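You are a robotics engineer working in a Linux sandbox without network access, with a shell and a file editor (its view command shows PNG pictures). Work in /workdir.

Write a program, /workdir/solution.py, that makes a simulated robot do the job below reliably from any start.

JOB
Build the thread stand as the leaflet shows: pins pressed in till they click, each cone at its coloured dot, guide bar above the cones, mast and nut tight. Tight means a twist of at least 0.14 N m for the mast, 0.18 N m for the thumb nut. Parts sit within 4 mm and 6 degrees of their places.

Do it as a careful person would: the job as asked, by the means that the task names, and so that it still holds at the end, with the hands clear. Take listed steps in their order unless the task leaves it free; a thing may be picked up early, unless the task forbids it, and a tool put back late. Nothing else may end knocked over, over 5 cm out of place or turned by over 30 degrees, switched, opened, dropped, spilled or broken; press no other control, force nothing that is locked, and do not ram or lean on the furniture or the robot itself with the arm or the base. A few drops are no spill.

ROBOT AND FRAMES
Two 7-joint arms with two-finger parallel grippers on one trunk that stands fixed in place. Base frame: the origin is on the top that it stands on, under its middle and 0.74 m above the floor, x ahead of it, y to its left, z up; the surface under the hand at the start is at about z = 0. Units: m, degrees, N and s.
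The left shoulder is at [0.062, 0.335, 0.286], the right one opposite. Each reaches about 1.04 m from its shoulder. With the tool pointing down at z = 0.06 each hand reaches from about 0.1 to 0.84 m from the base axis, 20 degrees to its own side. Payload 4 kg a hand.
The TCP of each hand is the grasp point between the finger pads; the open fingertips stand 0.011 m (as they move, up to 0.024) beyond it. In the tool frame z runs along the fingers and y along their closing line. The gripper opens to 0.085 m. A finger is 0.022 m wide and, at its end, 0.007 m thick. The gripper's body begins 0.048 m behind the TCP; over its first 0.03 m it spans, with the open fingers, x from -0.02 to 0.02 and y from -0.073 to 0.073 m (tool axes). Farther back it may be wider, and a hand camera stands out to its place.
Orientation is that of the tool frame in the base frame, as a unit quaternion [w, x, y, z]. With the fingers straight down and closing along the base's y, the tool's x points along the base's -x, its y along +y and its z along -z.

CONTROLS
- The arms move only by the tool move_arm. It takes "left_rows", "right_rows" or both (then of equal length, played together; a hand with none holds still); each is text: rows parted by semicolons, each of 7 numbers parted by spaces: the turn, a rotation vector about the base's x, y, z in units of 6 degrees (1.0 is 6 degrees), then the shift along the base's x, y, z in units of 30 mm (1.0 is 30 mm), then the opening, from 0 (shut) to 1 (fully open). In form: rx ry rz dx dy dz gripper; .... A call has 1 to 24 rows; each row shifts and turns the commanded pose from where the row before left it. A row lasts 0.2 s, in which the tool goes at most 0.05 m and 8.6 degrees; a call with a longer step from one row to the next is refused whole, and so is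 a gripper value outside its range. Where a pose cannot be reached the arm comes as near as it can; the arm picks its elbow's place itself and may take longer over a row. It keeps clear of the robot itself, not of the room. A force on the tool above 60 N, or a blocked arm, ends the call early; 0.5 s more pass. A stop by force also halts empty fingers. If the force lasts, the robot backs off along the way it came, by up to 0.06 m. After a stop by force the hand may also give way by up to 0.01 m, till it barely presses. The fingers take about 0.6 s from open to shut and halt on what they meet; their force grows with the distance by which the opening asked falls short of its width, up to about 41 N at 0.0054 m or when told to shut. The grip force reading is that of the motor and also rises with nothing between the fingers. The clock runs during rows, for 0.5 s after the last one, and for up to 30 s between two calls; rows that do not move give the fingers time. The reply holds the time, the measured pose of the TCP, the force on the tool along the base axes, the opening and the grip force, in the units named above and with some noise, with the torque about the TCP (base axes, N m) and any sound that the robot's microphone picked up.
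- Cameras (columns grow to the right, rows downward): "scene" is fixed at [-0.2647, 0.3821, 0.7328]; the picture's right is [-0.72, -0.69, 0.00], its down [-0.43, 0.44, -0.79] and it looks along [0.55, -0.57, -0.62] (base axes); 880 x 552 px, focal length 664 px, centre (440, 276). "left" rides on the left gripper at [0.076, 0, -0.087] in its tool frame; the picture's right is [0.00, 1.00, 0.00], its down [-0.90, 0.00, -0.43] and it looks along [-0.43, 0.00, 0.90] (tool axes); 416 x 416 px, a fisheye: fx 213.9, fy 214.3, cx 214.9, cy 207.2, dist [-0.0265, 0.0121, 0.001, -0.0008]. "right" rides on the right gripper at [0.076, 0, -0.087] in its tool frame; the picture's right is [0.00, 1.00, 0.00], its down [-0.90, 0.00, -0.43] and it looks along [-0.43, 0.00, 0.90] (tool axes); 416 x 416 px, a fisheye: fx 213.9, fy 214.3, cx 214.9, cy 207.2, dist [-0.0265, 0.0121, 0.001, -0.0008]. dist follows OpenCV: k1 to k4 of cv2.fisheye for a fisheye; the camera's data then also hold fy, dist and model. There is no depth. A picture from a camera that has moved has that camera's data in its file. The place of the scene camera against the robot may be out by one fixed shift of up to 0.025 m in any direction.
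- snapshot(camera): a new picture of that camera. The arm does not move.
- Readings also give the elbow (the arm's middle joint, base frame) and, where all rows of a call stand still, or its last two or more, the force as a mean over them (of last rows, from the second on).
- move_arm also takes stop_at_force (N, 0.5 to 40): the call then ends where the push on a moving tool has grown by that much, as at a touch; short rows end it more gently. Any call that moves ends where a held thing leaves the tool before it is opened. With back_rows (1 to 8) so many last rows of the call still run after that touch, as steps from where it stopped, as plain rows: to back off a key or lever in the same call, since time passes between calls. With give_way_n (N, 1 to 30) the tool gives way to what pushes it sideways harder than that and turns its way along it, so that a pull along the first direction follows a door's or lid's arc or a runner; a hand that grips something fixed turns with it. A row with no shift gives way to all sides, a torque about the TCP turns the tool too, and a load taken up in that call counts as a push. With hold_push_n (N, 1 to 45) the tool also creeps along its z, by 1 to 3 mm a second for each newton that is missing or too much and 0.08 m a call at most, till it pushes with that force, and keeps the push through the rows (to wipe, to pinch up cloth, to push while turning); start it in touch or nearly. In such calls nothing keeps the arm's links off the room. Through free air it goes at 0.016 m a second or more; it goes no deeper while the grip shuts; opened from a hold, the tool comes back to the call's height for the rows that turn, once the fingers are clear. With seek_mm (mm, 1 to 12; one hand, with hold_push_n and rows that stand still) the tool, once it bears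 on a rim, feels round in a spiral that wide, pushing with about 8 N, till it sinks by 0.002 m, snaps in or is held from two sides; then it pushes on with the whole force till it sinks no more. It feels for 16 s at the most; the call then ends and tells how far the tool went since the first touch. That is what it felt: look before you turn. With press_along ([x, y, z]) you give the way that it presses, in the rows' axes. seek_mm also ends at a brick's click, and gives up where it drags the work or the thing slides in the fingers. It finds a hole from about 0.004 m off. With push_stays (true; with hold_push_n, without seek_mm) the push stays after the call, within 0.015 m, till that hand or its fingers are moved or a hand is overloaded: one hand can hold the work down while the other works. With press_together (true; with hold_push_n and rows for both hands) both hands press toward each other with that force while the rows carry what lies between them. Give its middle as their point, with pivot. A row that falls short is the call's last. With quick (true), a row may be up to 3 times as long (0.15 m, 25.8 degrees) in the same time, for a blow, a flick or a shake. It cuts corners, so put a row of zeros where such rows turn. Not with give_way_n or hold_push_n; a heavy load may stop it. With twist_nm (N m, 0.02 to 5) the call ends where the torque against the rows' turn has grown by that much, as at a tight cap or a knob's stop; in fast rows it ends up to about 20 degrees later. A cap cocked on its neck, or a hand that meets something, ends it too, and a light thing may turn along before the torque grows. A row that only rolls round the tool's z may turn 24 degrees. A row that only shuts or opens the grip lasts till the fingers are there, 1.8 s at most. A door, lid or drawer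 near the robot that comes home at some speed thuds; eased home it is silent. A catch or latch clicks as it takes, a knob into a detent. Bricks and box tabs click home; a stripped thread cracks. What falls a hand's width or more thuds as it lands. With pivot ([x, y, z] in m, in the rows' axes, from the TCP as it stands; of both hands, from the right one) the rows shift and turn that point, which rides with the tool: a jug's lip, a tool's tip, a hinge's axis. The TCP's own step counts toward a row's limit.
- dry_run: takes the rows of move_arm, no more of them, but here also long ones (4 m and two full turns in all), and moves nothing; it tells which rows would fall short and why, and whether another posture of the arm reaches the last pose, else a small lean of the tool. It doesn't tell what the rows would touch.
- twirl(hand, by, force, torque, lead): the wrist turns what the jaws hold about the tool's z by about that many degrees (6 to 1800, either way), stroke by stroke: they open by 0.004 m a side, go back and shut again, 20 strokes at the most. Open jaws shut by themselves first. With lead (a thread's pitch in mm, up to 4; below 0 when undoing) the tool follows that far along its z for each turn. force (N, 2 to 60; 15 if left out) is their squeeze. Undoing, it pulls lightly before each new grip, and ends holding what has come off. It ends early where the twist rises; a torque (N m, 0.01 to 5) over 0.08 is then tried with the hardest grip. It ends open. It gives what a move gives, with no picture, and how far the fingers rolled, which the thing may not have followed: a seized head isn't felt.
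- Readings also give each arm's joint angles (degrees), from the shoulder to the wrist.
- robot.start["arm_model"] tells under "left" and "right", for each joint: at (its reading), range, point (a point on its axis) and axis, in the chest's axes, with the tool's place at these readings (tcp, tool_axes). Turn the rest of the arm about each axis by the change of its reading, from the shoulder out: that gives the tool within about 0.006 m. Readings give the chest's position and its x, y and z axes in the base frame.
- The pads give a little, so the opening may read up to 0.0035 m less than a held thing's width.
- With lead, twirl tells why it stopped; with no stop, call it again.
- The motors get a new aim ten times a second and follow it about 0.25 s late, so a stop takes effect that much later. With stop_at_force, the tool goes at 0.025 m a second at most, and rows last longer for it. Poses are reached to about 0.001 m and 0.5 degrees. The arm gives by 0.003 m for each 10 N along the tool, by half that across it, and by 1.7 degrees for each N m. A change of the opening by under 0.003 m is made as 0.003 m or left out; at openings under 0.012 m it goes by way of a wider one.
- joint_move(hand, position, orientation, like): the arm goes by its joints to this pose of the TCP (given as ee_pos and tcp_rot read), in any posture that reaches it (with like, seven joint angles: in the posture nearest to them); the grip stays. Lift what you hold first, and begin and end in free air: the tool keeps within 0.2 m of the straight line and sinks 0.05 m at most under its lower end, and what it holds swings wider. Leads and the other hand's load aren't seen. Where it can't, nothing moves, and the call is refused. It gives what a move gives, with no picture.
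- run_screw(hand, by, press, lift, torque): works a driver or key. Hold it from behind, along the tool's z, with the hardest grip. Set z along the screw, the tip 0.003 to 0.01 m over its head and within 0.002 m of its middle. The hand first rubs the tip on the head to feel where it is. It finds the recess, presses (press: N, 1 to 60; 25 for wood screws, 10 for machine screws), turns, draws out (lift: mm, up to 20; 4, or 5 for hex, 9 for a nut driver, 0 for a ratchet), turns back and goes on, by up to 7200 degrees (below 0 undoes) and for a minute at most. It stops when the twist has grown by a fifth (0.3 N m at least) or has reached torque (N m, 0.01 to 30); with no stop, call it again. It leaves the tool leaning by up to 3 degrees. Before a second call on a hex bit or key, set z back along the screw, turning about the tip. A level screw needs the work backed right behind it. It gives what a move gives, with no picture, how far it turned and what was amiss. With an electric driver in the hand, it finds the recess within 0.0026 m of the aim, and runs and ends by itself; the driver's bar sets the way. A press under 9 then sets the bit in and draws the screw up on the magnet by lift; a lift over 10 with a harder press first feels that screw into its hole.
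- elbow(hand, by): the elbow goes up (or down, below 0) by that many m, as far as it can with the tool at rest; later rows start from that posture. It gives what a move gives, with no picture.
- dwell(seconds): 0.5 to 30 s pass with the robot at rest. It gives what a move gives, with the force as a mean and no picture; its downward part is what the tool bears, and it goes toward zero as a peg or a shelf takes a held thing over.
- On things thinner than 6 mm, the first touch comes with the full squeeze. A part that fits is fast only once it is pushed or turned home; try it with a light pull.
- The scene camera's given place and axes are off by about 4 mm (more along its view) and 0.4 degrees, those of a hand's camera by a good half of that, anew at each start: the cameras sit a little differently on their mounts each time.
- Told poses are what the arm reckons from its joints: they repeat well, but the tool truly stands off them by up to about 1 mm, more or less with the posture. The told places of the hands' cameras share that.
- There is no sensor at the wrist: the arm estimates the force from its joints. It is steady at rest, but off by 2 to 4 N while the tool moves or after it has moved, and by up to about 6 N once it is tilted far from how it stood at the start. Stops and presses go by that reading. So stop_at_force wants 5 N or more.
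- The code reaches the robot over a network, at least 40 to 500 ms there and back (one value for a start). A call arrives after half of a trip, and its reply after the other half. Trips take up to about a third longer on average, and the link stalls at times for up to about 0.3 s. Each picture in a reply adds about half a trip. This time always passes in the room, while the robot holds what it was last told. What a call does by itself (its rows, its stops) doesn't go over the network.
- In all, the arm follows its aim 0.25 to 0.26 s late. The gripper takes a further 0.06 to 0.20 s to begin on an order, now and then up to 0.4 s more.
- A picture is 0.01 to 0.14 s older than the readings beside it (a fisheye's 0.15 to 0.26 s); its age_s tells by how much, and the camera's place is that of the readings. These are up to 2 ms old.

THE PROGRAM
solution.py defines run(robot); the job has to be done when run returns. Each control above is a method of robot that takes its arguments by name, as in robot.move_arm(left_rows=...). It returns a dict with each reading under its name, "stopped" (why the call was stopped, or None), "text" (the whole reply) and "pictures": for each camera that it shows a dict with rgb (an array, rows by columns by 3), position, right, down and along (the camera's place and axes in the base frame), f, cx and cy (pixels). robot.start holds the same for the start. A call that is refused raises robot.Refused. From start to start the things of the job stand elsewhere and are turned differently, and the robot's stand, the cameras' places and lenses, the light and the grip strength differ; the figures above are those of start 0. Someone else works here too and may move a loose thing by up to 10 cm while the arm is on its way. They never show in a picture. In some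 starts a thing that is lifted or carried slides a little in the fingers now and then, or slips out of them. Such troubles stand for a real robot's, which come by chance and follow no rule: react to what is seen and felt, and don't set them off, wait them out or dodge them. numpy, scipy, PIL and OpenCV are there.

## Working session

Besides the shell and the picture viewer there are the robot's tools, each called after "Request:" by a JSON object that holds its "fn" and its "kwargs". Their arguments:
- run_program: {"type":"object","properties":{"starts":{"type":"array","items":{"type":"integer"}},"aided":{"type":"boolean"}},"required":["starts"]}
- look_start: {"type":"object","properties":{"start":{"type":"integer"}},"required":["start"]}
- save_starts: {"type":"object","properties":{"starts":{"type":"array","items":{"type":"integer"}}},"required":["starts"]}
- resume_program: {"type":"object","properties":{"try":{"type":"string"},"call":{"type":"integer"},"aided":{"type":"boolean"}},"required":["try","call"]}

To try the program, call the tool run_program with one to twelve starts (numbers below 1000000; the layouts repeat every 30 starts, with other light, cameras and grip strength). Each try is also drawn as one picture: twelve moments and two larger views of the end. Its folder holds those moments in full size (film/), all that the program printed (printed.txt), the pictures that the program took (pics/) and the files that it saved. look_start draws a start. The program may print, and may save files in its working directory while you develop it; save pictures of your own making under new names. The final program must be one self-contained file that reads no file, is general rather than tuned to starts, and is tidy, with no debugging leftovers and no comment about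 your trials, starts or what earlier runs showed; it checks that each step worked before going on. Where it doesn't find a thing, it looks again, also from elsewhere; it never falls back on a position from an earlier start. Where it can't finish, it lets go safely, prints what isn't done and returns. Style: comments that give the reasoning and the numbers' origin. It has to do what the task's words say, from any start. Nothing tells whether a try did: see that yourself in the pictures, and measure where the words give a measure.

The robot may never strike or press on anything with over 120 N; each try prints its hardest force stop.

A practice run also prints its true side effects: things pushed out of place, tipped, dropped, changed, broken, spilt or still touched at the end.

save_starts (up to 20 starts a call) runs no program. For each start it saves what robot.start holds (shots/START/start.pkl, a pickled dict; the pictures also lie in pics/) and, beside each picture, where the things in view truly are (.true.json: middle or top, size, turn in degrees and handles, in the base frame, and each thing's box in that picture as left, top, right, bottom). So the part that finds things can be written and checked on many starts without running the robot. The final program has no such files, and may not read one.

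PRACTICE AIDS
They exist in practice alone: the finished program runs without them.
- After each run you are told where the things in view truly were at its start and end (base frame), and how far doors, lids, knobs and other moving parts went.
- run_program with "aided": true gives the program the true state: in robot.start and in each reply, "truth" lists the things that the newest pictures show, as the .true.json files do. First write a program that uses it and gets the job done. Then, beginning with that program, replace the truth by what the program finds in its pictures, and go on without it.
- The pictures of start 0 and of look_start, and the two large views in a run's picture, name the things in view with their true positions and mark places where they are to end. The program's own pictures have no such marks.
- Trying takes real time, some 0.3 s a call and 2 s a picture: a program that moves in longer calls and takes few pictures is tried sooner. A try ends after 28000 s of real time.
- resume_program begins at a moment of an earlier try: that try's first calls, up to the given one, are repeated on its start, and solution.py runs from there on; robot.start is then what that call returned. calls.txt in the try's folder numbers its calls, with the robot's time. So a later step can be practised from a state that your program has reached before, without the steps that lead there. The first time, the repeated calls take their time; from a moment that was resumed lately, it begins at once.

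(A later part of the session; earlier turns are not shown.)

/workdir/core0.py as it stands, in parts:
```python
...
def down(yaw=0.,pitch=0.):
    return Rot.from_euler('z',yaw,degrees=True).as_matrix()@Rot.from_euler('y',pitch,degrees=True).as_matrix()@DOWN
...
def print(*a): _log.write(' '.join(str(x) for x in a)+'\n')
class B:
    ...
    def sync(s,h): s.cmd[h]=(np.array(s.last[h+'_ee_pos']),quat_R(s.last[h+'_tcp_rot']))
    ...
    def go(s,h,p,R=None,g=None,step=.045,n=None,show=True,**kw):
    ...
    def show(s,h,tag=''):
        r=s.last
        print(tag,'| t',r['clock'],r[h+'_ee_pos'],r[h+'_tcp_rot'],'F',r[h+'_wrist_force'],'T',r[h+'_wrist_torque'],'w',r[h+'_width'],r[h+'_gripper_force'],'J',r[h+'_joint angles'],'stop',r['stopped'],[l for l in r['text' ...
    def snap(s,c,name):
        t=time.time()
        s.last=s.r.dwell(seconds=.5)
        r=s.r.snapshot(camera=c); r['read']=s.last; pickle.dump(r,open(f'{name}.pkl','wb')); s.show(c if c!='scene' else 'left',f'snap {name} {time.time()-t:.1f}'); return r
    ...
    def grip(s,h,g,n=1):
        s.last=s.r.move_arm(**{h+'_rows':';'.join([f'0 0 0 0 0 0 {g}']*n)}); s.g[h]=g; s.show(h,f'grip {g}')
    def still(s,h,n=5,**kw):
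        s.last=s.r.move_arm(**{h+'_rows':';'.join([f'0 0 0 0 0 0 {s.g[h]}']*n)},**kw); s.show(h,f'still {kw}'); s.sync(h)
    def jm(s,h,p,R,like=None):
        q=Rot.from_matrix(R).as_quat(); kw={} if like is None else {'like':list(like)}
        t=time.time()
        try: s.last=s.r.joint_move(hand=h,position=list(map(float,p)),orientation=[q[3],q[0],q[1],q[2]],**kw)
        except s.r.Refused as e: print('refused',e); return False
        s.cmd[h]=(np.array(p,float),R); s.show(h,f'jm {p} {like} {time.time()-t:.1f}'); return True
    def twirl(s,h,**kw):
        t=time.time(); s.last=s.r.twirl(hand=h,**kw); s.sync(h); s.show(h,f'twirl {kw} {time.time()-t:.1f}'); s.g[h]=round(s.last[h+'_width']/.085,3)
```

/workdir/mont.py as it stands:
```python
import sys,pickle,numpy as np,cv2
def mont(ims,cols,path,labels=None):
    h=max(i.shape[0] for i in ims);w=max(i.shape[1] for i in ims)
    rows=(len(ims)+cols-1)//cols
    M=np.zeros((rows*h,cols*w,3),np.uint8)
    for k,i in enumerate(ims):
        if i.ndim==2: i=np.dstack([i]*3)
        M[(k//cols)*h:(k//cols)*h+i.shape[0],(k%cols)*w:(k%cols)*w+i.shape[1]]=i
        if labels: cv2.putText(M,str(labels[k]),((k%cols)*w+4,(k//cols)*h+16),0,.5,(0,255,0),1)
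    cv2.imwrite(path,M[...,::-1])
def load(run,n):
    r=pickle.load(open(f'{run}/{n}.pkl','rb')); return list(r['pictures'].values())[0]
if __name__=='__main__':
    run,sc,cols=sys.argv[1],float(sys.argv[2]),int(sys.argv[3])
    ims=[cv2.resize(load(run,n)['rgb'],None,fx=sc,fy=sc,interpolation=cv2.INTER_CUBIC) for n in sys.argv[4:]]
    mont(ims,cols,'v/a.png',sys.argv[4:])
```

View /workdir/v/a.png

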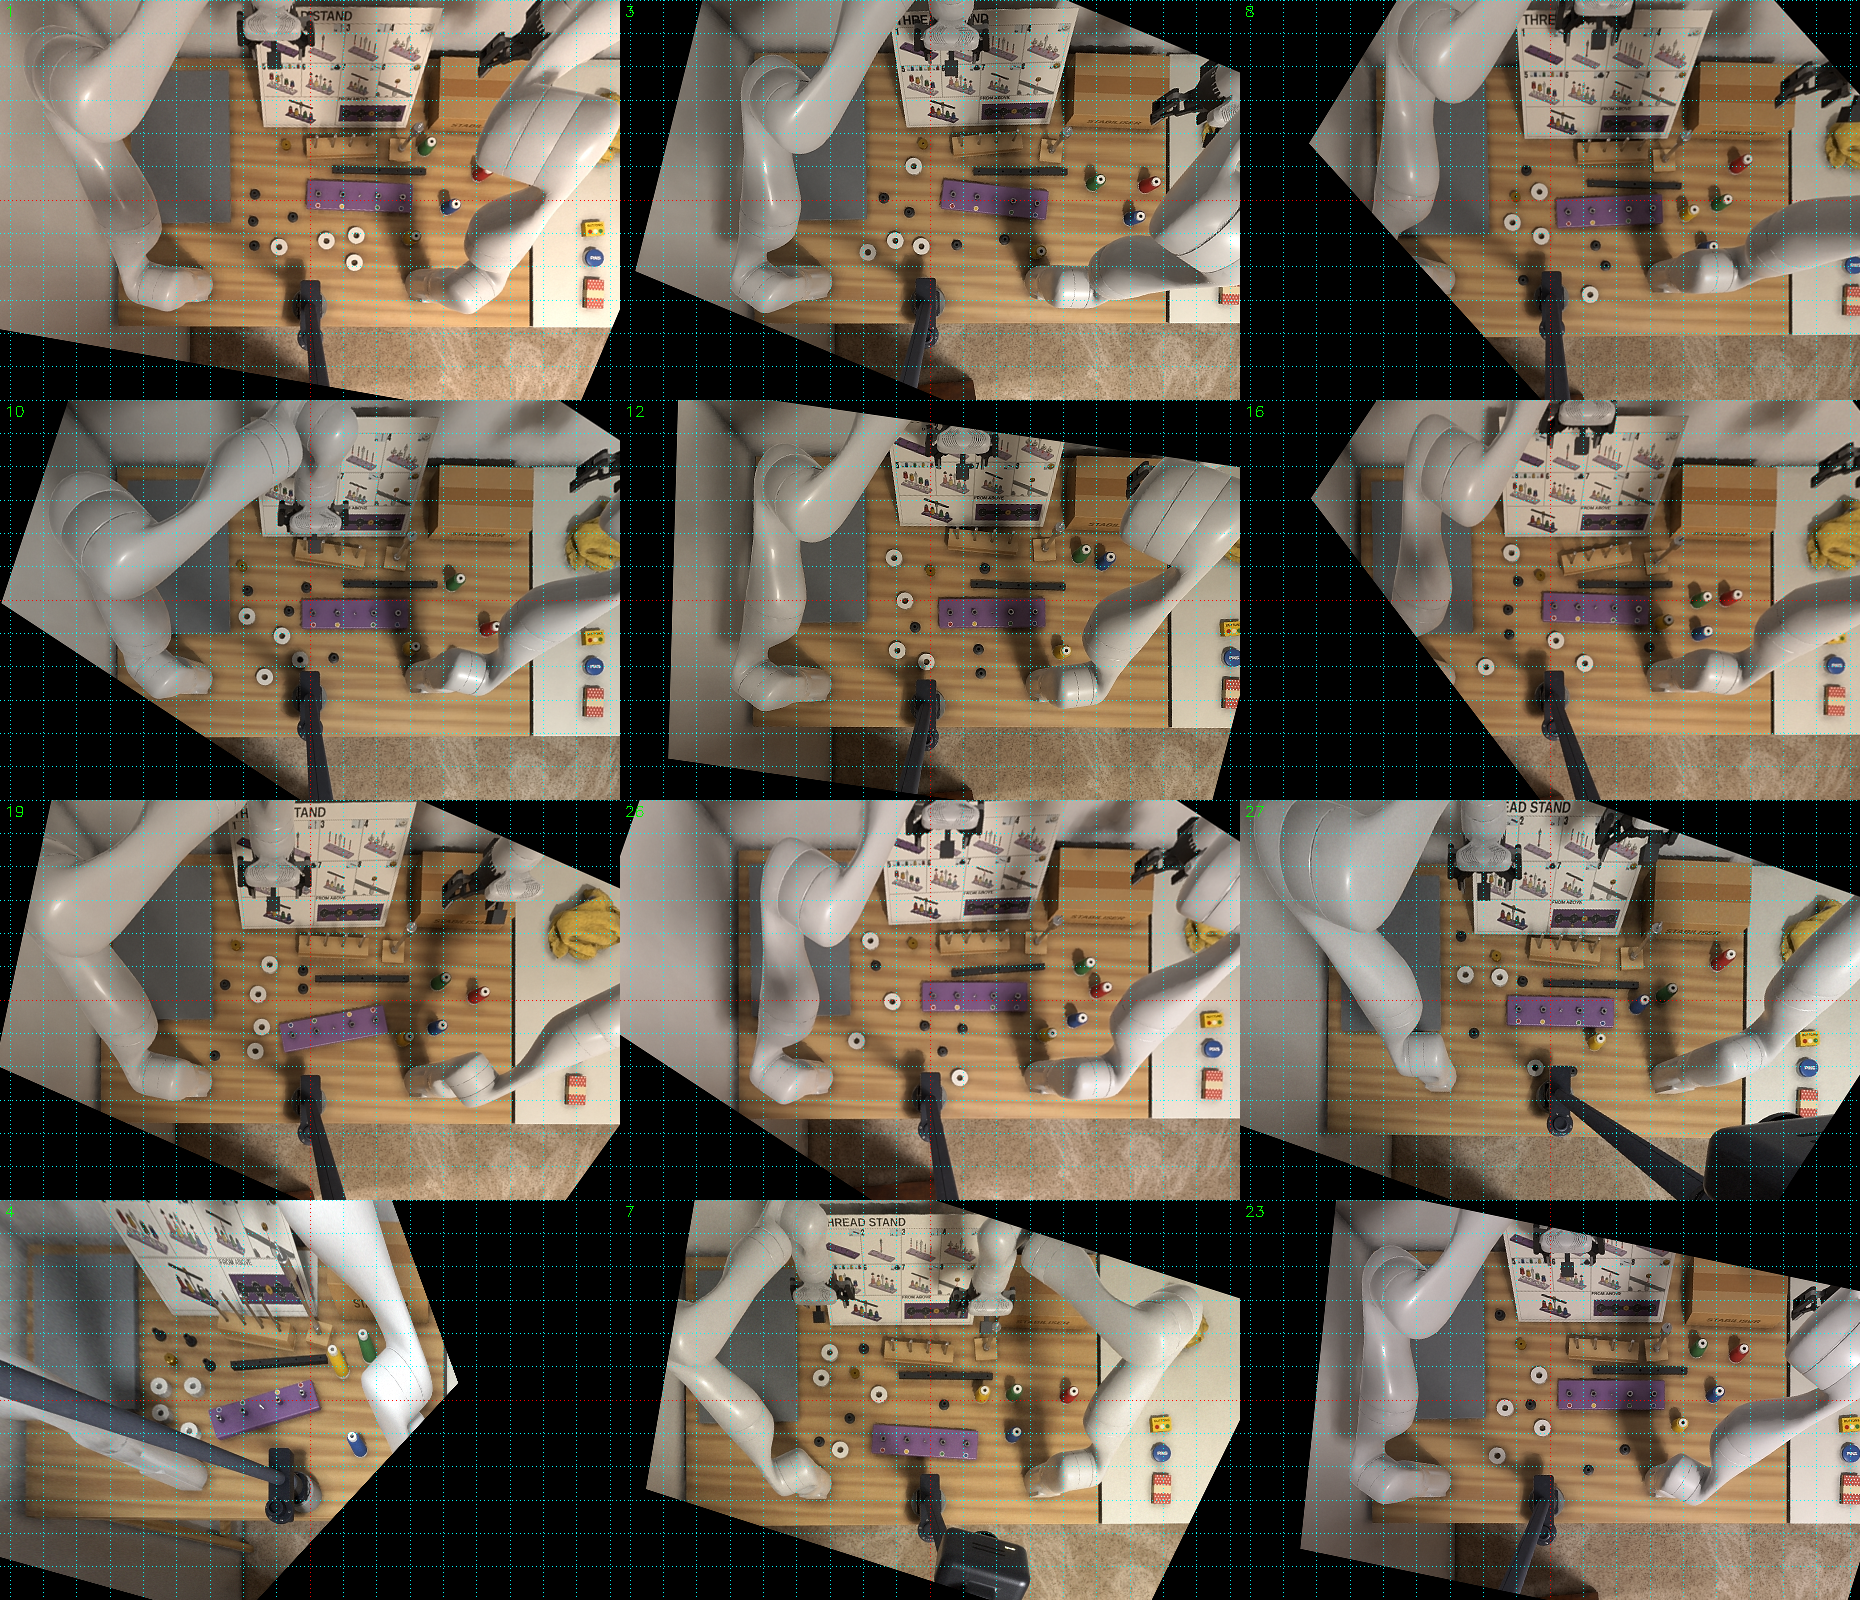

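```bash
cd /workdir && cat >> core0.py <<'E'
    def ik(s,h,p,R,sw=0.):
        sg=1 if h=='left' else -1
        S=np.array([.06,.33*sg,.2858]); a,b=.4208,.3143
        W=np.array(p)-R[:,2]*.3095; d=W-S; L=np.linalg.norm(d); d/=L
        q4=np.arccos(np.clip((L*L-a*a-b*b)/(2*a*b),-1,1)); k=(a*a-b*b+L*L)/(2*L); hh=np.sqrt(max(a*a-k*k,1e-6))
        up=np.array([0,0,1.])-d*d[2]; up/=np.linalg.norm(up)
        E=S+d*k+hh*(np.cos(np.radians(sw))*up+np.sin(np.radians(sw))*np.cross(d,up))
        u=(E-S)/a; f=(W-E)/b; n=np.cross(u,f); n/=np.linalg.norm(n)
        R3=np.array([np.cross(n,u),n,u]).T
        def zyz(M,ref):
            t=np.arccos(np.clip(M[2,2],-1,1)); a1=np.arctan2(M[1,2],M[0,2]); a3=np.arctan2(M[2,1],-M[2,0])
            w=lambda x:(x+np.pi)%(2*np.pi)-np.pi
            return [(a1,t,a3),(w(a1+np.pi),-t,w(a3+np.pi))]
        a1,q2,a3=min(zyz(R3,0),key=lambda t:abs(t[2]))
        M=(R3@Rot.from_euler('y',q4).as_matrix()).T@R@np.diag([-1.,-1,1])
        a5,q6,a7=zyz(M,0)[0]
        return np.degrees([-sg*a1,q2,sg*a3,q4,sg*a5,q6,sg*a7]).round(1).tolist()
    def to(s,h,p,R,sw=0.): return s.jm(h,p,R,s.ik(h,p,R,sw))
E
sed -i 's/| t'"'"',r\[.clock.\],/| t'"'"',r["clock"],/' core0.py
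sed -i "s/\[k+str(v) for k,v in r.items() if k.startswith(('left_','right_')) and k.split('_',1)\[1\] not in (/[k+str(v) for k,v in r.items() if k.startswith(('left_','right_')) and k.split('_',1)[1] not in ('mean force',/" core0.py
cat core0.py > solution.py; cat >> solution.py <<'E'
def run(robot):
    b=B(robot)
    b.go('left',[.27,.05,.25]); b.to('left',[.35,.2,.3],down(-60))
    for i in range(4):
        b.twirl('right',by=720,force=15,lead=1.0,torque=.2); print(b.last['text'].split('chest axes')[-1]); b.snap('right','t%d'%i)
        if len(b.last['text'].split('chest axes')[-1].strip().split('\n'))>3: break
    p,R=b.cmd['right']
    b.grip('right',.6)
    b.go('right',p+[0,0,.12]); b.to('right',[.35,-.45,.3],down(60))
    # pin
    b.to('left',[.413,-.036,.2],down(0)); b.grip('left',.35)
    b.go('left',[.413,-.036,.10]); b.snap('left','c')
    b.grip('left',0); b.snap('left','d')
    b.go('left',[.413,-.036,.13],step=.005)
    b.go('left',[.413,-.036,.16]); b.snap('left','e')
    b.to('left',[.245,-.0125,.16],down(-90)); b.snap('left','f')
    b.go('left',[.245,-.0125,.13]); b.snap('left','g')
    b.go('left',[.245,-.0125,.095],step=.002,stop_at_force=6); b.snap('left','h')
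    for f in (8,14,20,26,32,40):
        b.still('left',8,hold_push_n=f)
    b.snap('left','i')
    b.grip('left',.35); b.go('left',[.245,-.0125,.16]); b.snap('left','j')
E
python3 - <<'E'
import sys; sys.path.insert(0,'/workdir')
import os; os.chdir('/tmp')
from core0 import *
import builtins
builtins.print(B.ik(None,'left',[.5429,.0219,.3352],down(0),-15),B.ik(None,'left',[.5429,.0219,.3352],down(0),15),B.ik(None,'right',[.4108,-.5072,.3452],down(0),10),B.ik(None,'left',[.245,-.0125,.16],down(-90)))
E
```

```text
[24.5, 39.0, -20.4, 46.8, 12.7, 95.8, 140.7] [40.5, 39.0, 20.4, 46.8, -12.7, 95.8, 154.2] [-53.6, 13.0, -34.3, 86.8, 7.3, 82.5, -161.0] [61.6, 21.4, 0.0, 110.0, 0.0, 48.6, -151.6]
```

Request:
{"fn": "resume_program", "kwargs": {"try": "runs/005_start0", "call": 36, "aided": true}}

```text
start 0: the program ran to its end; ended at 349 s after 50 calls; force stops 0; side effects: none; picture: runs/007_start0/film.png
truly, at the start (base frame, m): thread stand base middle [0.245, -0.135, 0.015], turned -90.0 degrees; cone seat middle [0.364, 0.034, 0.007], turned 3.0 degrees; thread cone middle [0.368, -0.571, 0.031], turned 122.0 degrees; spool cap middle [0.162, -0.007, 0.008], turned -55.0 degrees; cone seat middle [0.362, 0.188, 0.007], turned 100.0 degrees; thread cone middle [0.186, -0.42, 0.031], turned -45.0 degrees; spool cap middle [0.072, -0.099, 0.008], turned 70.0 degrees; cone seat middle [0.253, 0.136, 0.007], turned -102.0 degrees; thread cone middle [0.371, -0.415, 0.031], turned -117.0 degrees; spool cap middle [0.429, 0.19, 0.008], turned -54.0 degrees; cone seat middle [0.14, 0.082, 0.007], turned -57.0 degrees; thread cone middle [0.279, -0.483, 0.031], turned -69.0 degrees; spool cap middle [0.121, -0.186, 0.008], turned 146.0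 degrees; guide bar middle [0.328, -0.205, 0.006], turned -91.0 degrees; mast middle [0.409, -0.285, 0.098], turned 164.0 degrees; spool pin middle [0.413, -0.036, 0.053], turned -178.0 degrees
truly, at the end (base frame, m): thread stand base middle [0.245, -0.135, 0.015], turned -90.0 degrees; cone seat middle [0.364, 0.034, 0.007], turned 3.0 degrees; thread cone middle [0.368, -0.571, 0.031], turned 122.0 degrees; spool cap middle [0.162, -0.007, 0.008], turned -55.0 degrees; cone seat middle [0.362, 0.188, 0.007], turned 100.0 degrees; thread cone middle [0.186, -0.42, 0.031], turned -45.0 degrees; spool cap middle [0.072, -0.099, 0.008], turned 70.0 degrees; cone seat middle [0.253, 0.136, 0.007], turned -102.0 degrees; thread cone middle [0.371, -0.415, 0.031], turned -117.0 degrees; spool cap middle [0.429, 0.19, 0.008], turned -54.0 degrees; cone seat middle [0.14, 0.082, 0.007], turned -57.0 degrees; thread cone middle [0.279, -0.483, 0.031], turned -69.0 degrees; spool cap middle [0.121, -0.186, 0.008], turned 146.0 degrees; guide bar middle [0.328, -0.205, 0.006], turned -91.0 degrees; mast middle [0.245, -0.135, 0.102], turned 164.0 degrees; spool pin middle [0.245, -0.013, 0.064], turned 94.0 degrees
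```

```bash
cd /workdir; grep -v '^snap\|^left_\|^right_\|^chest' runs/007_start0/log.txt | cut -c1-400; python3 mont.py runs/007_start0 1.0 4 c d e f g h i j
```

```text
go [0.27 0.05 0.25] {} rt=1.1 | t 177.2 [0.2694, 0.0503, 0.2494] [0.32, 0.663, 0.559, -0.381] F [-1.0, 0.7, -2.5] T [-0.16, -0.18, 0.22] w 0.0851 0.1 J [4.7, 16.6, 1.6, 137.9, -70.5, 66.1, -27.9] stop None [] []
jm [0.35, 0.2, 0.3] [24.1, 2.6, -0.0, 105.4, 0.0, 72.1, -144.1] 4.3 | t 184.6 [0.3501, 0.2008, 0.2997] [0.002, 0.5, 0.866, -0.001] F [0.9, 0.1, -1.0] T [0.07, -0.07, -0.02] w 0.0851 0.0 J [27.2, 2.3, 3.6, 105.6, -0.3, 71.9, -143.5] stop None [] []
twirl {'by': 720, 'force': 15, 'lead': 1.0, 'torque': 0.2} 43.2 | t 236.1 [0.2453, -0.1346, 0.1575] [0.003, 0.854, 0.52, -0.013] F [-0.3, -3.4, 0.6] T [0.62, -0.11, 0.0] w 0.0361 0.0 J [76.4, 9.8, 34.8, 129.9, -8.1, 43.8, 26.7] stop the twist at the wrist rose to the torque asked for ['fingers rolled: 351.0', 'strokes: 5', 'stopped: the twist at the wrist rose to the torque asked for'] []
: [[1.0, 0.0, 0.0], [0.0, 1.0, 0.0], [0.0, 0.0, 1.0]]
fingers rolled: 351.0
strokes: 5
stopped: the twist at the wrist rose to the torque asked for
twirl {'by': 720, 'force': 15, 'lead': 1.0, 'torque': 0.2} 9.1 | t 248.8 [0.2452, -0.1345, 0.1576] [0.005, 0.865, 0.502, -0.011] F [0.0, -2.1, 0.5] T [0.38, -0.07, -0.04] w 0.0361 0.0 J [76.1, 9.7, 34.1, 129.9, -7.5, 43.7, 23.4] stop the twist at the wrist rose to the torque asked for ['fingers rolled: 2.0', 'strokes: 2', 'stopped: the twist at the wrist rose to the torque asked for'] []
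: [[1.0, 0.0, 0.0], [0.0, 1.0, 0.0], [0.0, 0.0, 1.0]]
fingers rolled: 2.0
strokes: 2
stopped: the twist at the wrist rose to the torque asked for
twirl {'by': 720, 'force': 15, 'lead': 1.0, 'torque': 0.2} 9.5 | t 261.5 [0.2451, -0.1344, 0.1576] [0.006, 0.881, 0.472, -0.011] F [-1.4, -2.3, -0.2] T [0.39, -0.33, 0.04] w 0.0363 0.1 J [75.8, 9.6, 33.5, 129.9, -7.2, 43.7, 19.1] stop the twist at the wrist rose to the torque asked for ['fingers rolled: 2.0', 'strokes: 2', 'stopped: the twist at the wrist rose to the torque asked for'] []
: [[1.0, 0.0, 0.0], [0.0, 1.0, 0.0], [0.0, 0.0, 1.0]]
fingers rolled: 2.0
strokes: 2
stopped: the twist at the wrist rose to the torque asked for
twirl {'by': 720, 'force': 15, 'lead': 1.0, 'torque': 0.2} 8.7 | t 273.9 [0.245, -0.1346, 0.1576] [0.006, 0.884, 0.467, -0.012] F [0.3, -0.9, 1.0] T [0.22, -0.11, -0.02] w 0.0363 0.0 J [75.1, 9.6, 32.7, 129.9, -6.9, 43.7, 18.1] stop the twist at the wrist rose to the torque asked for ['fingers rolled: 0.0', 'strokes: 2', 'stopped: the twist at the wrist rose to the torque asked for'] []
: [[1.0, 0.0, 0.0], [0.0, 1.0, 0.0], [0.0, 0.0, 1.0]]
fingers rolled: 0.0
strokes: 2
stopped: the twist at the wrist rose to the torque asked for
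grip 0.6 | t 276.1 [0.245, -0.1346, 0.1576] [0.006, 0.884, 0.467, -0.012] F [0.4, -0.7, 0.9] T [0.2, -0.09, -0.03] w 0.0513 0.1 J [75.1, 9.6, 32.7, 129.9, -6.9, 43.7, 18.1] stop None [] []
go [ 0.245  -0.1346  0.2776] {} rt=0.8 | t 277.3 [0.2443, -0.1348, 0.2778] [0.005, 0.884, 0.467, -0.01] F [0.9, -0.3, 0.5] T [0.25, 0.09, -0.14] w 0.0513 0.0 J [77.7, -3.4, 29.6, 115.2, 2.0, 69.0, 6.8] stop None [] []
jm [0.35, -0.45, 0.3] [-22.5, 2.0, 0.0, 105.9, -0.0, 72.1, -97.5] 3.8 | t 283.3 [0.3504, -0.4503, 0.2996] [0.0, -0.502, 0.865, 0.0] F [0.2, 0.4, 1.2] T [-0.06, 0.06, -0.09] w 0.0513 0.1 J [-17.5, 1.9, 5.5, 106.1, -0.2, 72.0, -96.7] stop None [] []
jm [0.413, -0.036, 0.2] [46.0, 32.1, -0.0, 82.9, 0.0, 65.0, 134.0] 9.1 | t 297.9 [0.4132, -0.036, 0.1997] [0.0, 0.001, 1.0, 0.001] F [1.8, 1.8, 0.4] T [-0.19, 0.05, -0.02] w 0.0851 0.1 J [44.0, 32.2, -3.1, 82.8, 1.9, 65.0, 132.7] stop None [] []
grip 0.35 | t 299.3 [0.4131, -0.036, 0.1995] [0.0, 0.001, 1.0, 0.001] F [1.8, 1.8, 0.4] T [-0.19, 0.02, 0.0] w 0.0297 0.0 J [44.0, 32.3, -3.1, 82.8, 1.9, 65.0, 132.7] stop None [] []
go [ 0.413 -0.036  0.1  ] {} rt=0.7 | t 300.5 [0.4132, -0.0362, 0.0997] [0.0, 0.001, 1.0, 0.001] F [1.1, 0.9, -0.4] T [0.02, 0.04, 0.07] w 0.0297 0.1 J [44.3, 39.6, -2.7, 90.2, 2.3, 50.3, 132.3] stop None [] []
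grip 0 | t 303.1 [0.4132, -0.036, 0.1001] [0.0, 0.001, 1.0, 0.0] F [1.0, 0.5, -0.3] T [-0.03, 0.04, 0.08] w 0.008 40.4 J [44.2, 39.5, -2.7, 90.3, 2.3, 50.2, 132.3] stop None [] []
go [ 0.413 -0.036  0.13 ] {} rt=1.9 | t 306.2 [0.413, -0.036, 0.1304] [0.0, 0.001, 1.0, 0.001] F [1.0, 0.1, -2.1] T [0.09, -0.13, -0.22] w 0.008 40.3 J [43.9, 37.0, -3.2, 88.5, 2.5, 54.6, 132.1] stop None [] []
go [ 0.413 -0.036  0.16 ] {} rt=0.8 | t 307.1 [0.4132, -0.0362, 0.1602] [0.0, 0.001, 1.0, 0.001] F [1.2, 0.4, -1.7] T [0.05, 0.08, 0.02] w 0.008 41.1 J [43.6, 34.9, -3.7, 86.2, 2.6, 59.0, 132.1] stop None [] []
jm [0.245, -0.0125, 0.16] [61.6, 21.4, 0.0, 110.0, 0.0, 48.6, -151.6] 13.8 | t 323.3 [0.2447, -0.012, 0.1598] [0.002, 0.707, 0.708, 0.0] F [2.9, -0.7, 0.4] T [0.21, 0.13, -0.1] w 0.008 41.3 J [63.3, 21.2, 2.3, 110.4, -0.9, 48.3, -150.6] stop None [] []
go [ 0.245  -0.0125  0.13  ] {} rt=0.9 | t 325.3 [0.2446, -0.0122, 0.1298] [0.002, 0.707, 0.708, 0.0] F [1.9, 1.1, 0.7] T [-0.11, 0.09, 0.06] w 0.008 40.9 J [63.3, 24.3, 2.3, 112.7, -1.2, 42.9, -150.4] stop None [] []
go [ 0.245  -0.0125  0.095 ] {'stop_at_force': 6} rt=2.7 | t 329.0 [0.2446, -0.0128, 0.1171] [0.002, 0.707, 0.708, 0.0] F [0.9, -0.8, -2.6] T [0.16, 0.09, 0.08] w 0.008 41.3 J [63.4, 25.7, 2.4, 113.5, -1.4, 40.6, -150.3] stop stopped in row 9 (left hand): the force on the tool changed by as much as was asked; the commanded pose now lies on the row's line, as far along as the tool got [] []
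still {'hold_push_n': 8} | t 332.5 [0.2448, -0.0131, 0.1161] [0.002, 0.707, 0.708, 0.0] F [0.2, 1.1, 7.6] T [0.12, 0.08, 0.09] w 0.008 41.0 J [63.4, 25.9, 2.4, 113.5, -1.4, 40.5, -150.2] stop None [] []
still {'hold_push_n': 14} | t 334.7 [0.2449, -0.0142, 0.1146] [0.002, 0.707, 0.708, -0.001] F [-1.0, 2.4, 12.7] T [0.04, 0.07, 0.01] w 0.008 40.7 J [63.2, 26.1, 2.3, 113.4, -1.6, 40.3, -149.9] stop None [] []
still {'hold_push_n': 20} | t 336.9 [0.2453, -0.0152, 0.1106] [0.005, 0.706, 0.708, -0.004] F [-1.8, 1.7, 17.5] T [-0.01, 0.2, -0.04] w 0.008 40.7 J [63.0, 26.5, 2.2, 113.9, -1.9, 39.0, -149.6] stop None ['heard: snap'] []
still {'hold_push_n': 26} | t 339.1 [0.2457, -0.0164, 0.1048] [0.003, 0.708, 0.706, -0.004] F [-3.0, 1.3, 23.9] T [0.06, 0.15, 0.05] w 0.008 41.2 J [62.8, 27.4, 2.0, 113.9, -2.1, 38.3, -149.2] stop None [] []
still {'hold_push_n': 32} | t 341.3 [0.2455, -0.0165, 0.0895] [0.002, 0.708, 0.706, -0.005] F [-4.0, 0.7, 24.8] T [0.01, 0.2, 0.0] w 0.008 40.6 J [62.7, 29.2, 1.9, 114.8, -2.4, 35.6, -148.9] stop None [] []
still {'hold_push_n': 40} | t 343.5 [0.245, -0.016, 0.0639] [0.004, 0.708, 0.706, -0.002] F [-4.0, 4.4, 35.2] T [0.12, 0.12, -0.02] w 0.008 40.7 J [63.1, 32.3, 2.2, 116.1, -2.6, 31.1, -148.9] stop None [] []
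grip 0.35 | t 346.4 [0.2449, -0.016, 0.0642] [0.004, 0.708, 0.706, -0.002] F [1.0, 0.4, 1.6] T [0.02, 0.11, 0.0] w 0.0292 0.1 J [63.2, 32.2, 2.3, 116.1, -2.8, 31.2, -148.7] stop None [] []
go [ 0.245  -0.0125  0.16  ] {} rt=1.0 | t 347.7 [0.2454, -0.0088, 0.1442] [0.0, 0.708, 0.706, 0.001] F [0.7, -0.8, -1.4] T [0.23, -0.16, -0.21] w 0.0292 0.1 J [64.2, 22.6, 3.9, 111.9, -1.9, 45.6, -149.1] stop None [] []
```

View /workdir/v/a.png

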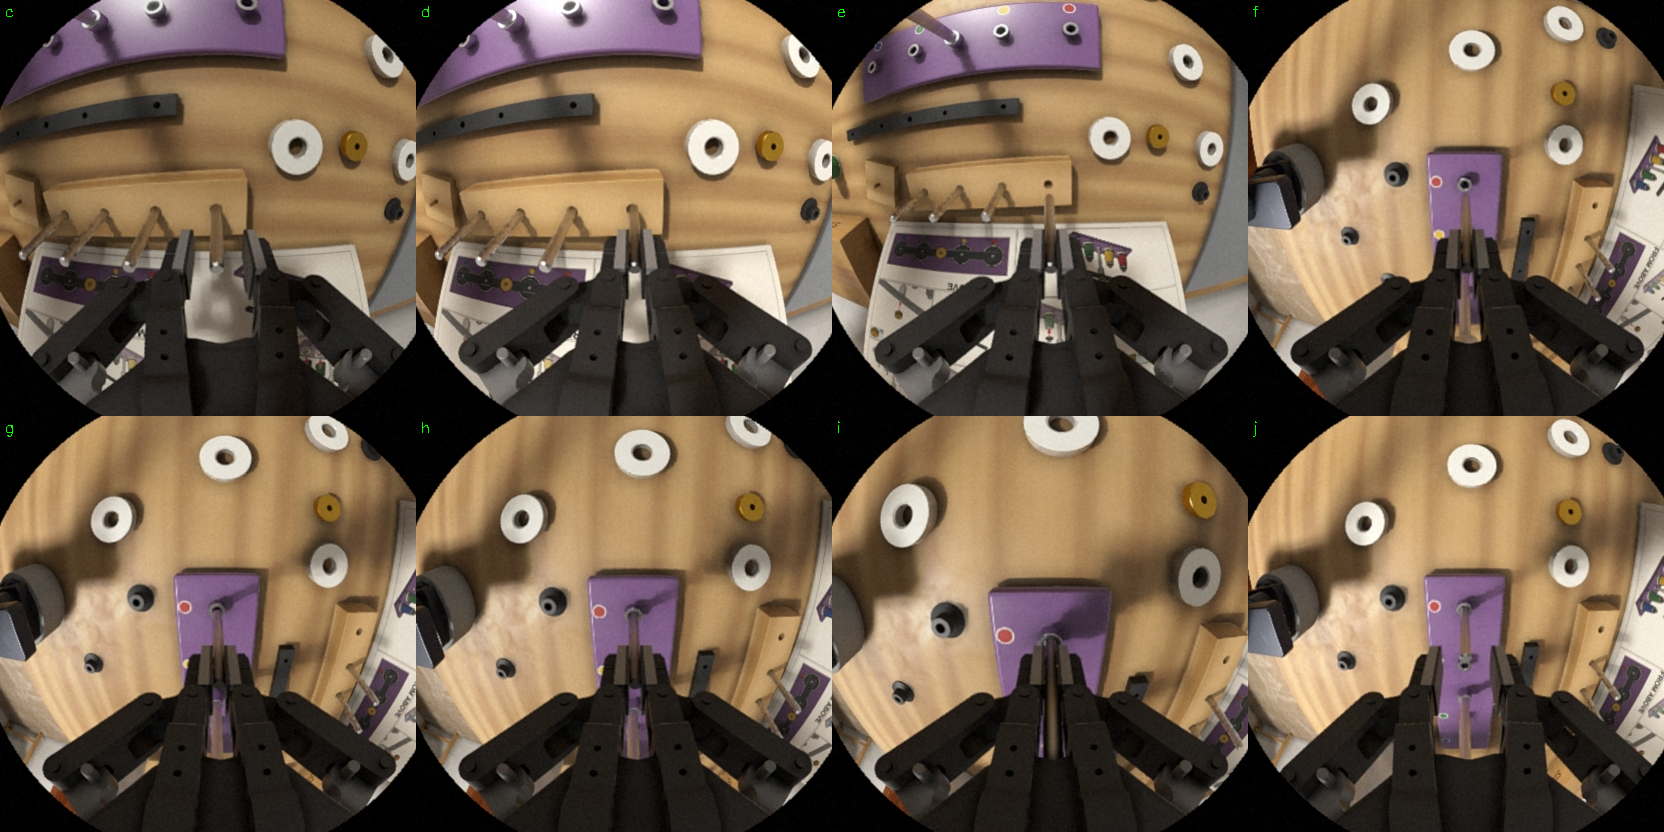

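```bash
cd /workdir && grep '^snap [ij]' runs/007_start0/log.txt | cut -c1-200; tail -3 runs/007_start0/calls.txt; python3 - <<'E'
s=open('core0.py').read()
s+='''
    def fine(s,h,p,R=None,n=2):
        for i in range(n):
            s.last=s.r.dwell(seconds=.5)
            R=s.cmd[h][1] if R is None else R
            s.sync(h); e=np.array(p)-s.cmd[h][0]; print('   err',(e*1000).round(1),Rot.from_matrix(R@s.cmd[h][1].T).as_rotvec(degrees=True).round(2))
            if np.abs(e).max()<.00025: break
            s.go(h,p,R,show=False)
        s.cmd[h]=(np.array(p,float),R)
'''
open('core0.py','w').write(s)
E
cat core0.py > solution.py; cat >> solution.py <<'E'
def run(robot):
    b=B(robot)
    b.go('left',[.245,0,.25]); b.grip('left',.55)
    C=np.array([-0.2647, 0.3821, 0.7328]); p=np.array([.27,-.0,.30]); v=p+[-.03,.03,.08]-C; v/=np.linalg.norm(v)
    z=np.array([0,0,-1.]); z-=v*(z@v); z/=np.linalg.norm(z)
    for n,R in (('g1',np.array([np.cross(v,z),v,z]).T),('g2',np.array([-v,np.cross(z,-v),z]).T)):
        b.to('left',p,R); b.snap('scene',n)
    # seat, camera on top
    T=35
    b.to('left',[.253,.136,.10],down(60,T)); b.grip('left',.85); b.fine('left',[.253,.136,.10]); b.snap('left','a')
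    z=b.cmd['left'][1][:,2]; g=np.array([.253,.136,.0105])-z*.012
    b.go('left',g+[0,0,.03]); b.fine('left',g+[0,0,.03]); b.snap('left','b'); b.go('left',g+[0,0,.003],step=.01); b.grip('left',0); b.snap('left','c')
    b.go('left',g+[0,0,.15]); 
    R=down(90,T); z=R[:,2]; g=np.array([.245,-.0125,.0105+.003+.016])-z*.012
    b.to('left',g+[0,0,.13],R); b.go('left',g+[0,0,.105]); b.fine('left',g+[0,0,.105]); b.snap('left','d'); b.snap('scene','d2')
    b.go('left',g+[0,0,.08],step=.004,stop_at_force=6); b.snap('left','e')
    b.go('left',g+[0,0,-.004],step=.005,stop_at_force=6); b.snap('left','f'); b.snap('scene','f2')
    b.grip('left',.75); b.go('left',b.cmd['left'][0]-z*.06); b.go('left',b.cmd['left'][0]+[0,0,.15]); b.snap('left','g')
    b.to('left',[.35,.25,.3],down(90))
    # cone
    b.to('right',[.368,-.571,.15],down(60)); b.grip('right',.75); b.fine('right',[.368,-.571,.15]); b.snap('right','h')
    b.go('right',[.368,-.571,.055]); b.grip('right',0); b.snap('right','i'); b.go('right',[.368,-.571,.28])
    b.to('right',[.245,-.0125,.28],down(-90)); b.go('right',[.245,-.0125,.18]); b.fine('right',[.245,-.0125,.18]); b.snap('right','j')
    b.go('right',[.245,-.0125,.075],step=.005,stop_at_force=6); b.snap('right','k')
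    b.grip('right',.7); b.go('right',[.245,-.0125,.28]); b.snap('right','l'); b.to('right',[.35,-.45,.3],down(60))
    # cap
    b.to('left',[.162,-.007,.2],down(60)); b.grip('left',.6); b.go('left',[.162,-.007,.06]); b.fine('left',[.162,-.007,.06]); b.snap('left','m')
    b.go('left',[.162,-.007,.031],step=.01); b.grip('left',0); b.snap('left','n'); b.go('left',[.162,-.007,.17])
    b.to('left',[.245,-.0125,.17],down(0+10)); b.go('left',[.245,-.0125,.15]); b.fine('left',[.245,-.0125,.15]); b.snap('left','o')
    b.go('left',[.245,-.0125,.11],step=.003,stop_at_force=6); b.snap('left','p')
    for f in (8,14,20): b.still('left',8,hold_push_n=f)
    b.snap('left','q')
    b.grip('left',.6); b.go('left',[.245,-.0125,.3]); b.snap('left','r'); b.snap('scene','s')
E
```

```text
snap i 1.9 | t 344.6 [0.245, -0.016, 0.0639] [0.004, 0.708, 0.706, -0.002] F [-4.0, 4.4, 35.1] T [0.11, 0.11, -0.02] w 0.008 40.9 J [63.2, 32.3, 2.2, 116.1, -2.6, 31.1, -148.9] stop None [] []
snap j 1.2 | t 348.8 [0.2453, -0.0088, 0.1437] [-0.001, 0.708, 0.706, 0.002] F [0.6, -0.7, -1.3] T [0.22, -0.17, -0.21] w 0.0292 0.0 J [64.2, 22.7, 3.9, 111.9, -1.9, 45.6, -149.1] stop None [] []
84 347.7 s move_arm
85 348.8 s dwell
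86 348.9 s snapshot
```

Request:
{"fn": "resume_program", "kwargs": {"try": "runs/007_start0", "call": 86, "aided": true}}

```text
start 0: the program ran to its end; ended at 507 s after 113 calls; force stops 0; side effects: none; picture: runs/008_start0/film.png
truly, at the start (base frame, m): thread stand base middle [0.245, -0.135, 0.015], turned -90.0 degrees; cone seat middle [0.364, 0.034, 0.007], turned 3.0 degrees; thread cone middle [0.368, -0.571, 0.031], turned 122.0 degrees; spool cap middle [0.162, -0.007, 0.008], turned -55.0 degrees; cone seat middle [0.362, 0.188, 0.007], turned 100.0 degrees; thread cone middle [0.186, -0.42, 0.031], turned -45.0 degrees; spool cap middle [0.072, -0.099, 0.008], turned 70.0 degrees; cone seat middle [0.253, 0.136, 0.007], turned -102.0 degrees; thread cone middle [0.371, -0.415, 0.031], turned -117.0 degrees; spool cap middle [0.429, 0.19, 0.008], turned -54.0 degrees; cone seat middle [0.14, 0.082, 0.007], turned -57.0 degrees; thread cone middle [0.279, -0.483, 0.031], turned -69.0 degrees; spool cap middle [0.121, -0.186, 0.008], turned 146.0 degrees; guide bar middle [0.328, -0.205, 0.006], turned -91.0 degrees; mast middle [0.409, -0.285, 0.098], turned 164.0 degrees; spool pin middle [0.413, -0.036, 0.053], turned -178.0 degrees
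truly, at the end (base frame, m): thread stand base middle [0.245, -0.135, 0.015], turned -90.0 degrees; cone seat middle [0.364, 0.034, 0.007], turned 3.0 degrees; thread cone middle [0.245, -0.013, 0.06], turned -28.0 degrees; spool cap middle [0.245, -0.013, 0.099], turned -104.0 degrees; cone seat middle [0.362, 0.188, 0.007], turned 100.0 degrees; thread cone middle [0.186, -0.42, 0.031], turned -45.0 degrees; spool cap middle [0.072, -0.099, 0.008], turned 70.0 degrees; cone seat middle [0.246, -0.013, 0.023], turned -73.0 degrees; thread cone middle [0.371, -0.415, 0.031], turned -117.0 degrees; spool cap middle [0.429, 0.19, 0.008], turned -54.0 degrees; cone seat middle [0.14, 0.082, 0.007], turned -57.0 degrees; thread cone middle [0.279, -0.483, 0.031], turned -69.0 degrees; spool cap middle [0.121, -0.186, 0.008], turned 146.0 degrees; guide bar middle [0.328, -0.205, 0.006], turned -91.0 degrees; mast middle [0.245, -0.135, 0.102], turned 164.0 degrees; spool pin middle [0.245, -0.012, 0.064], turned 94.0 degrees
```

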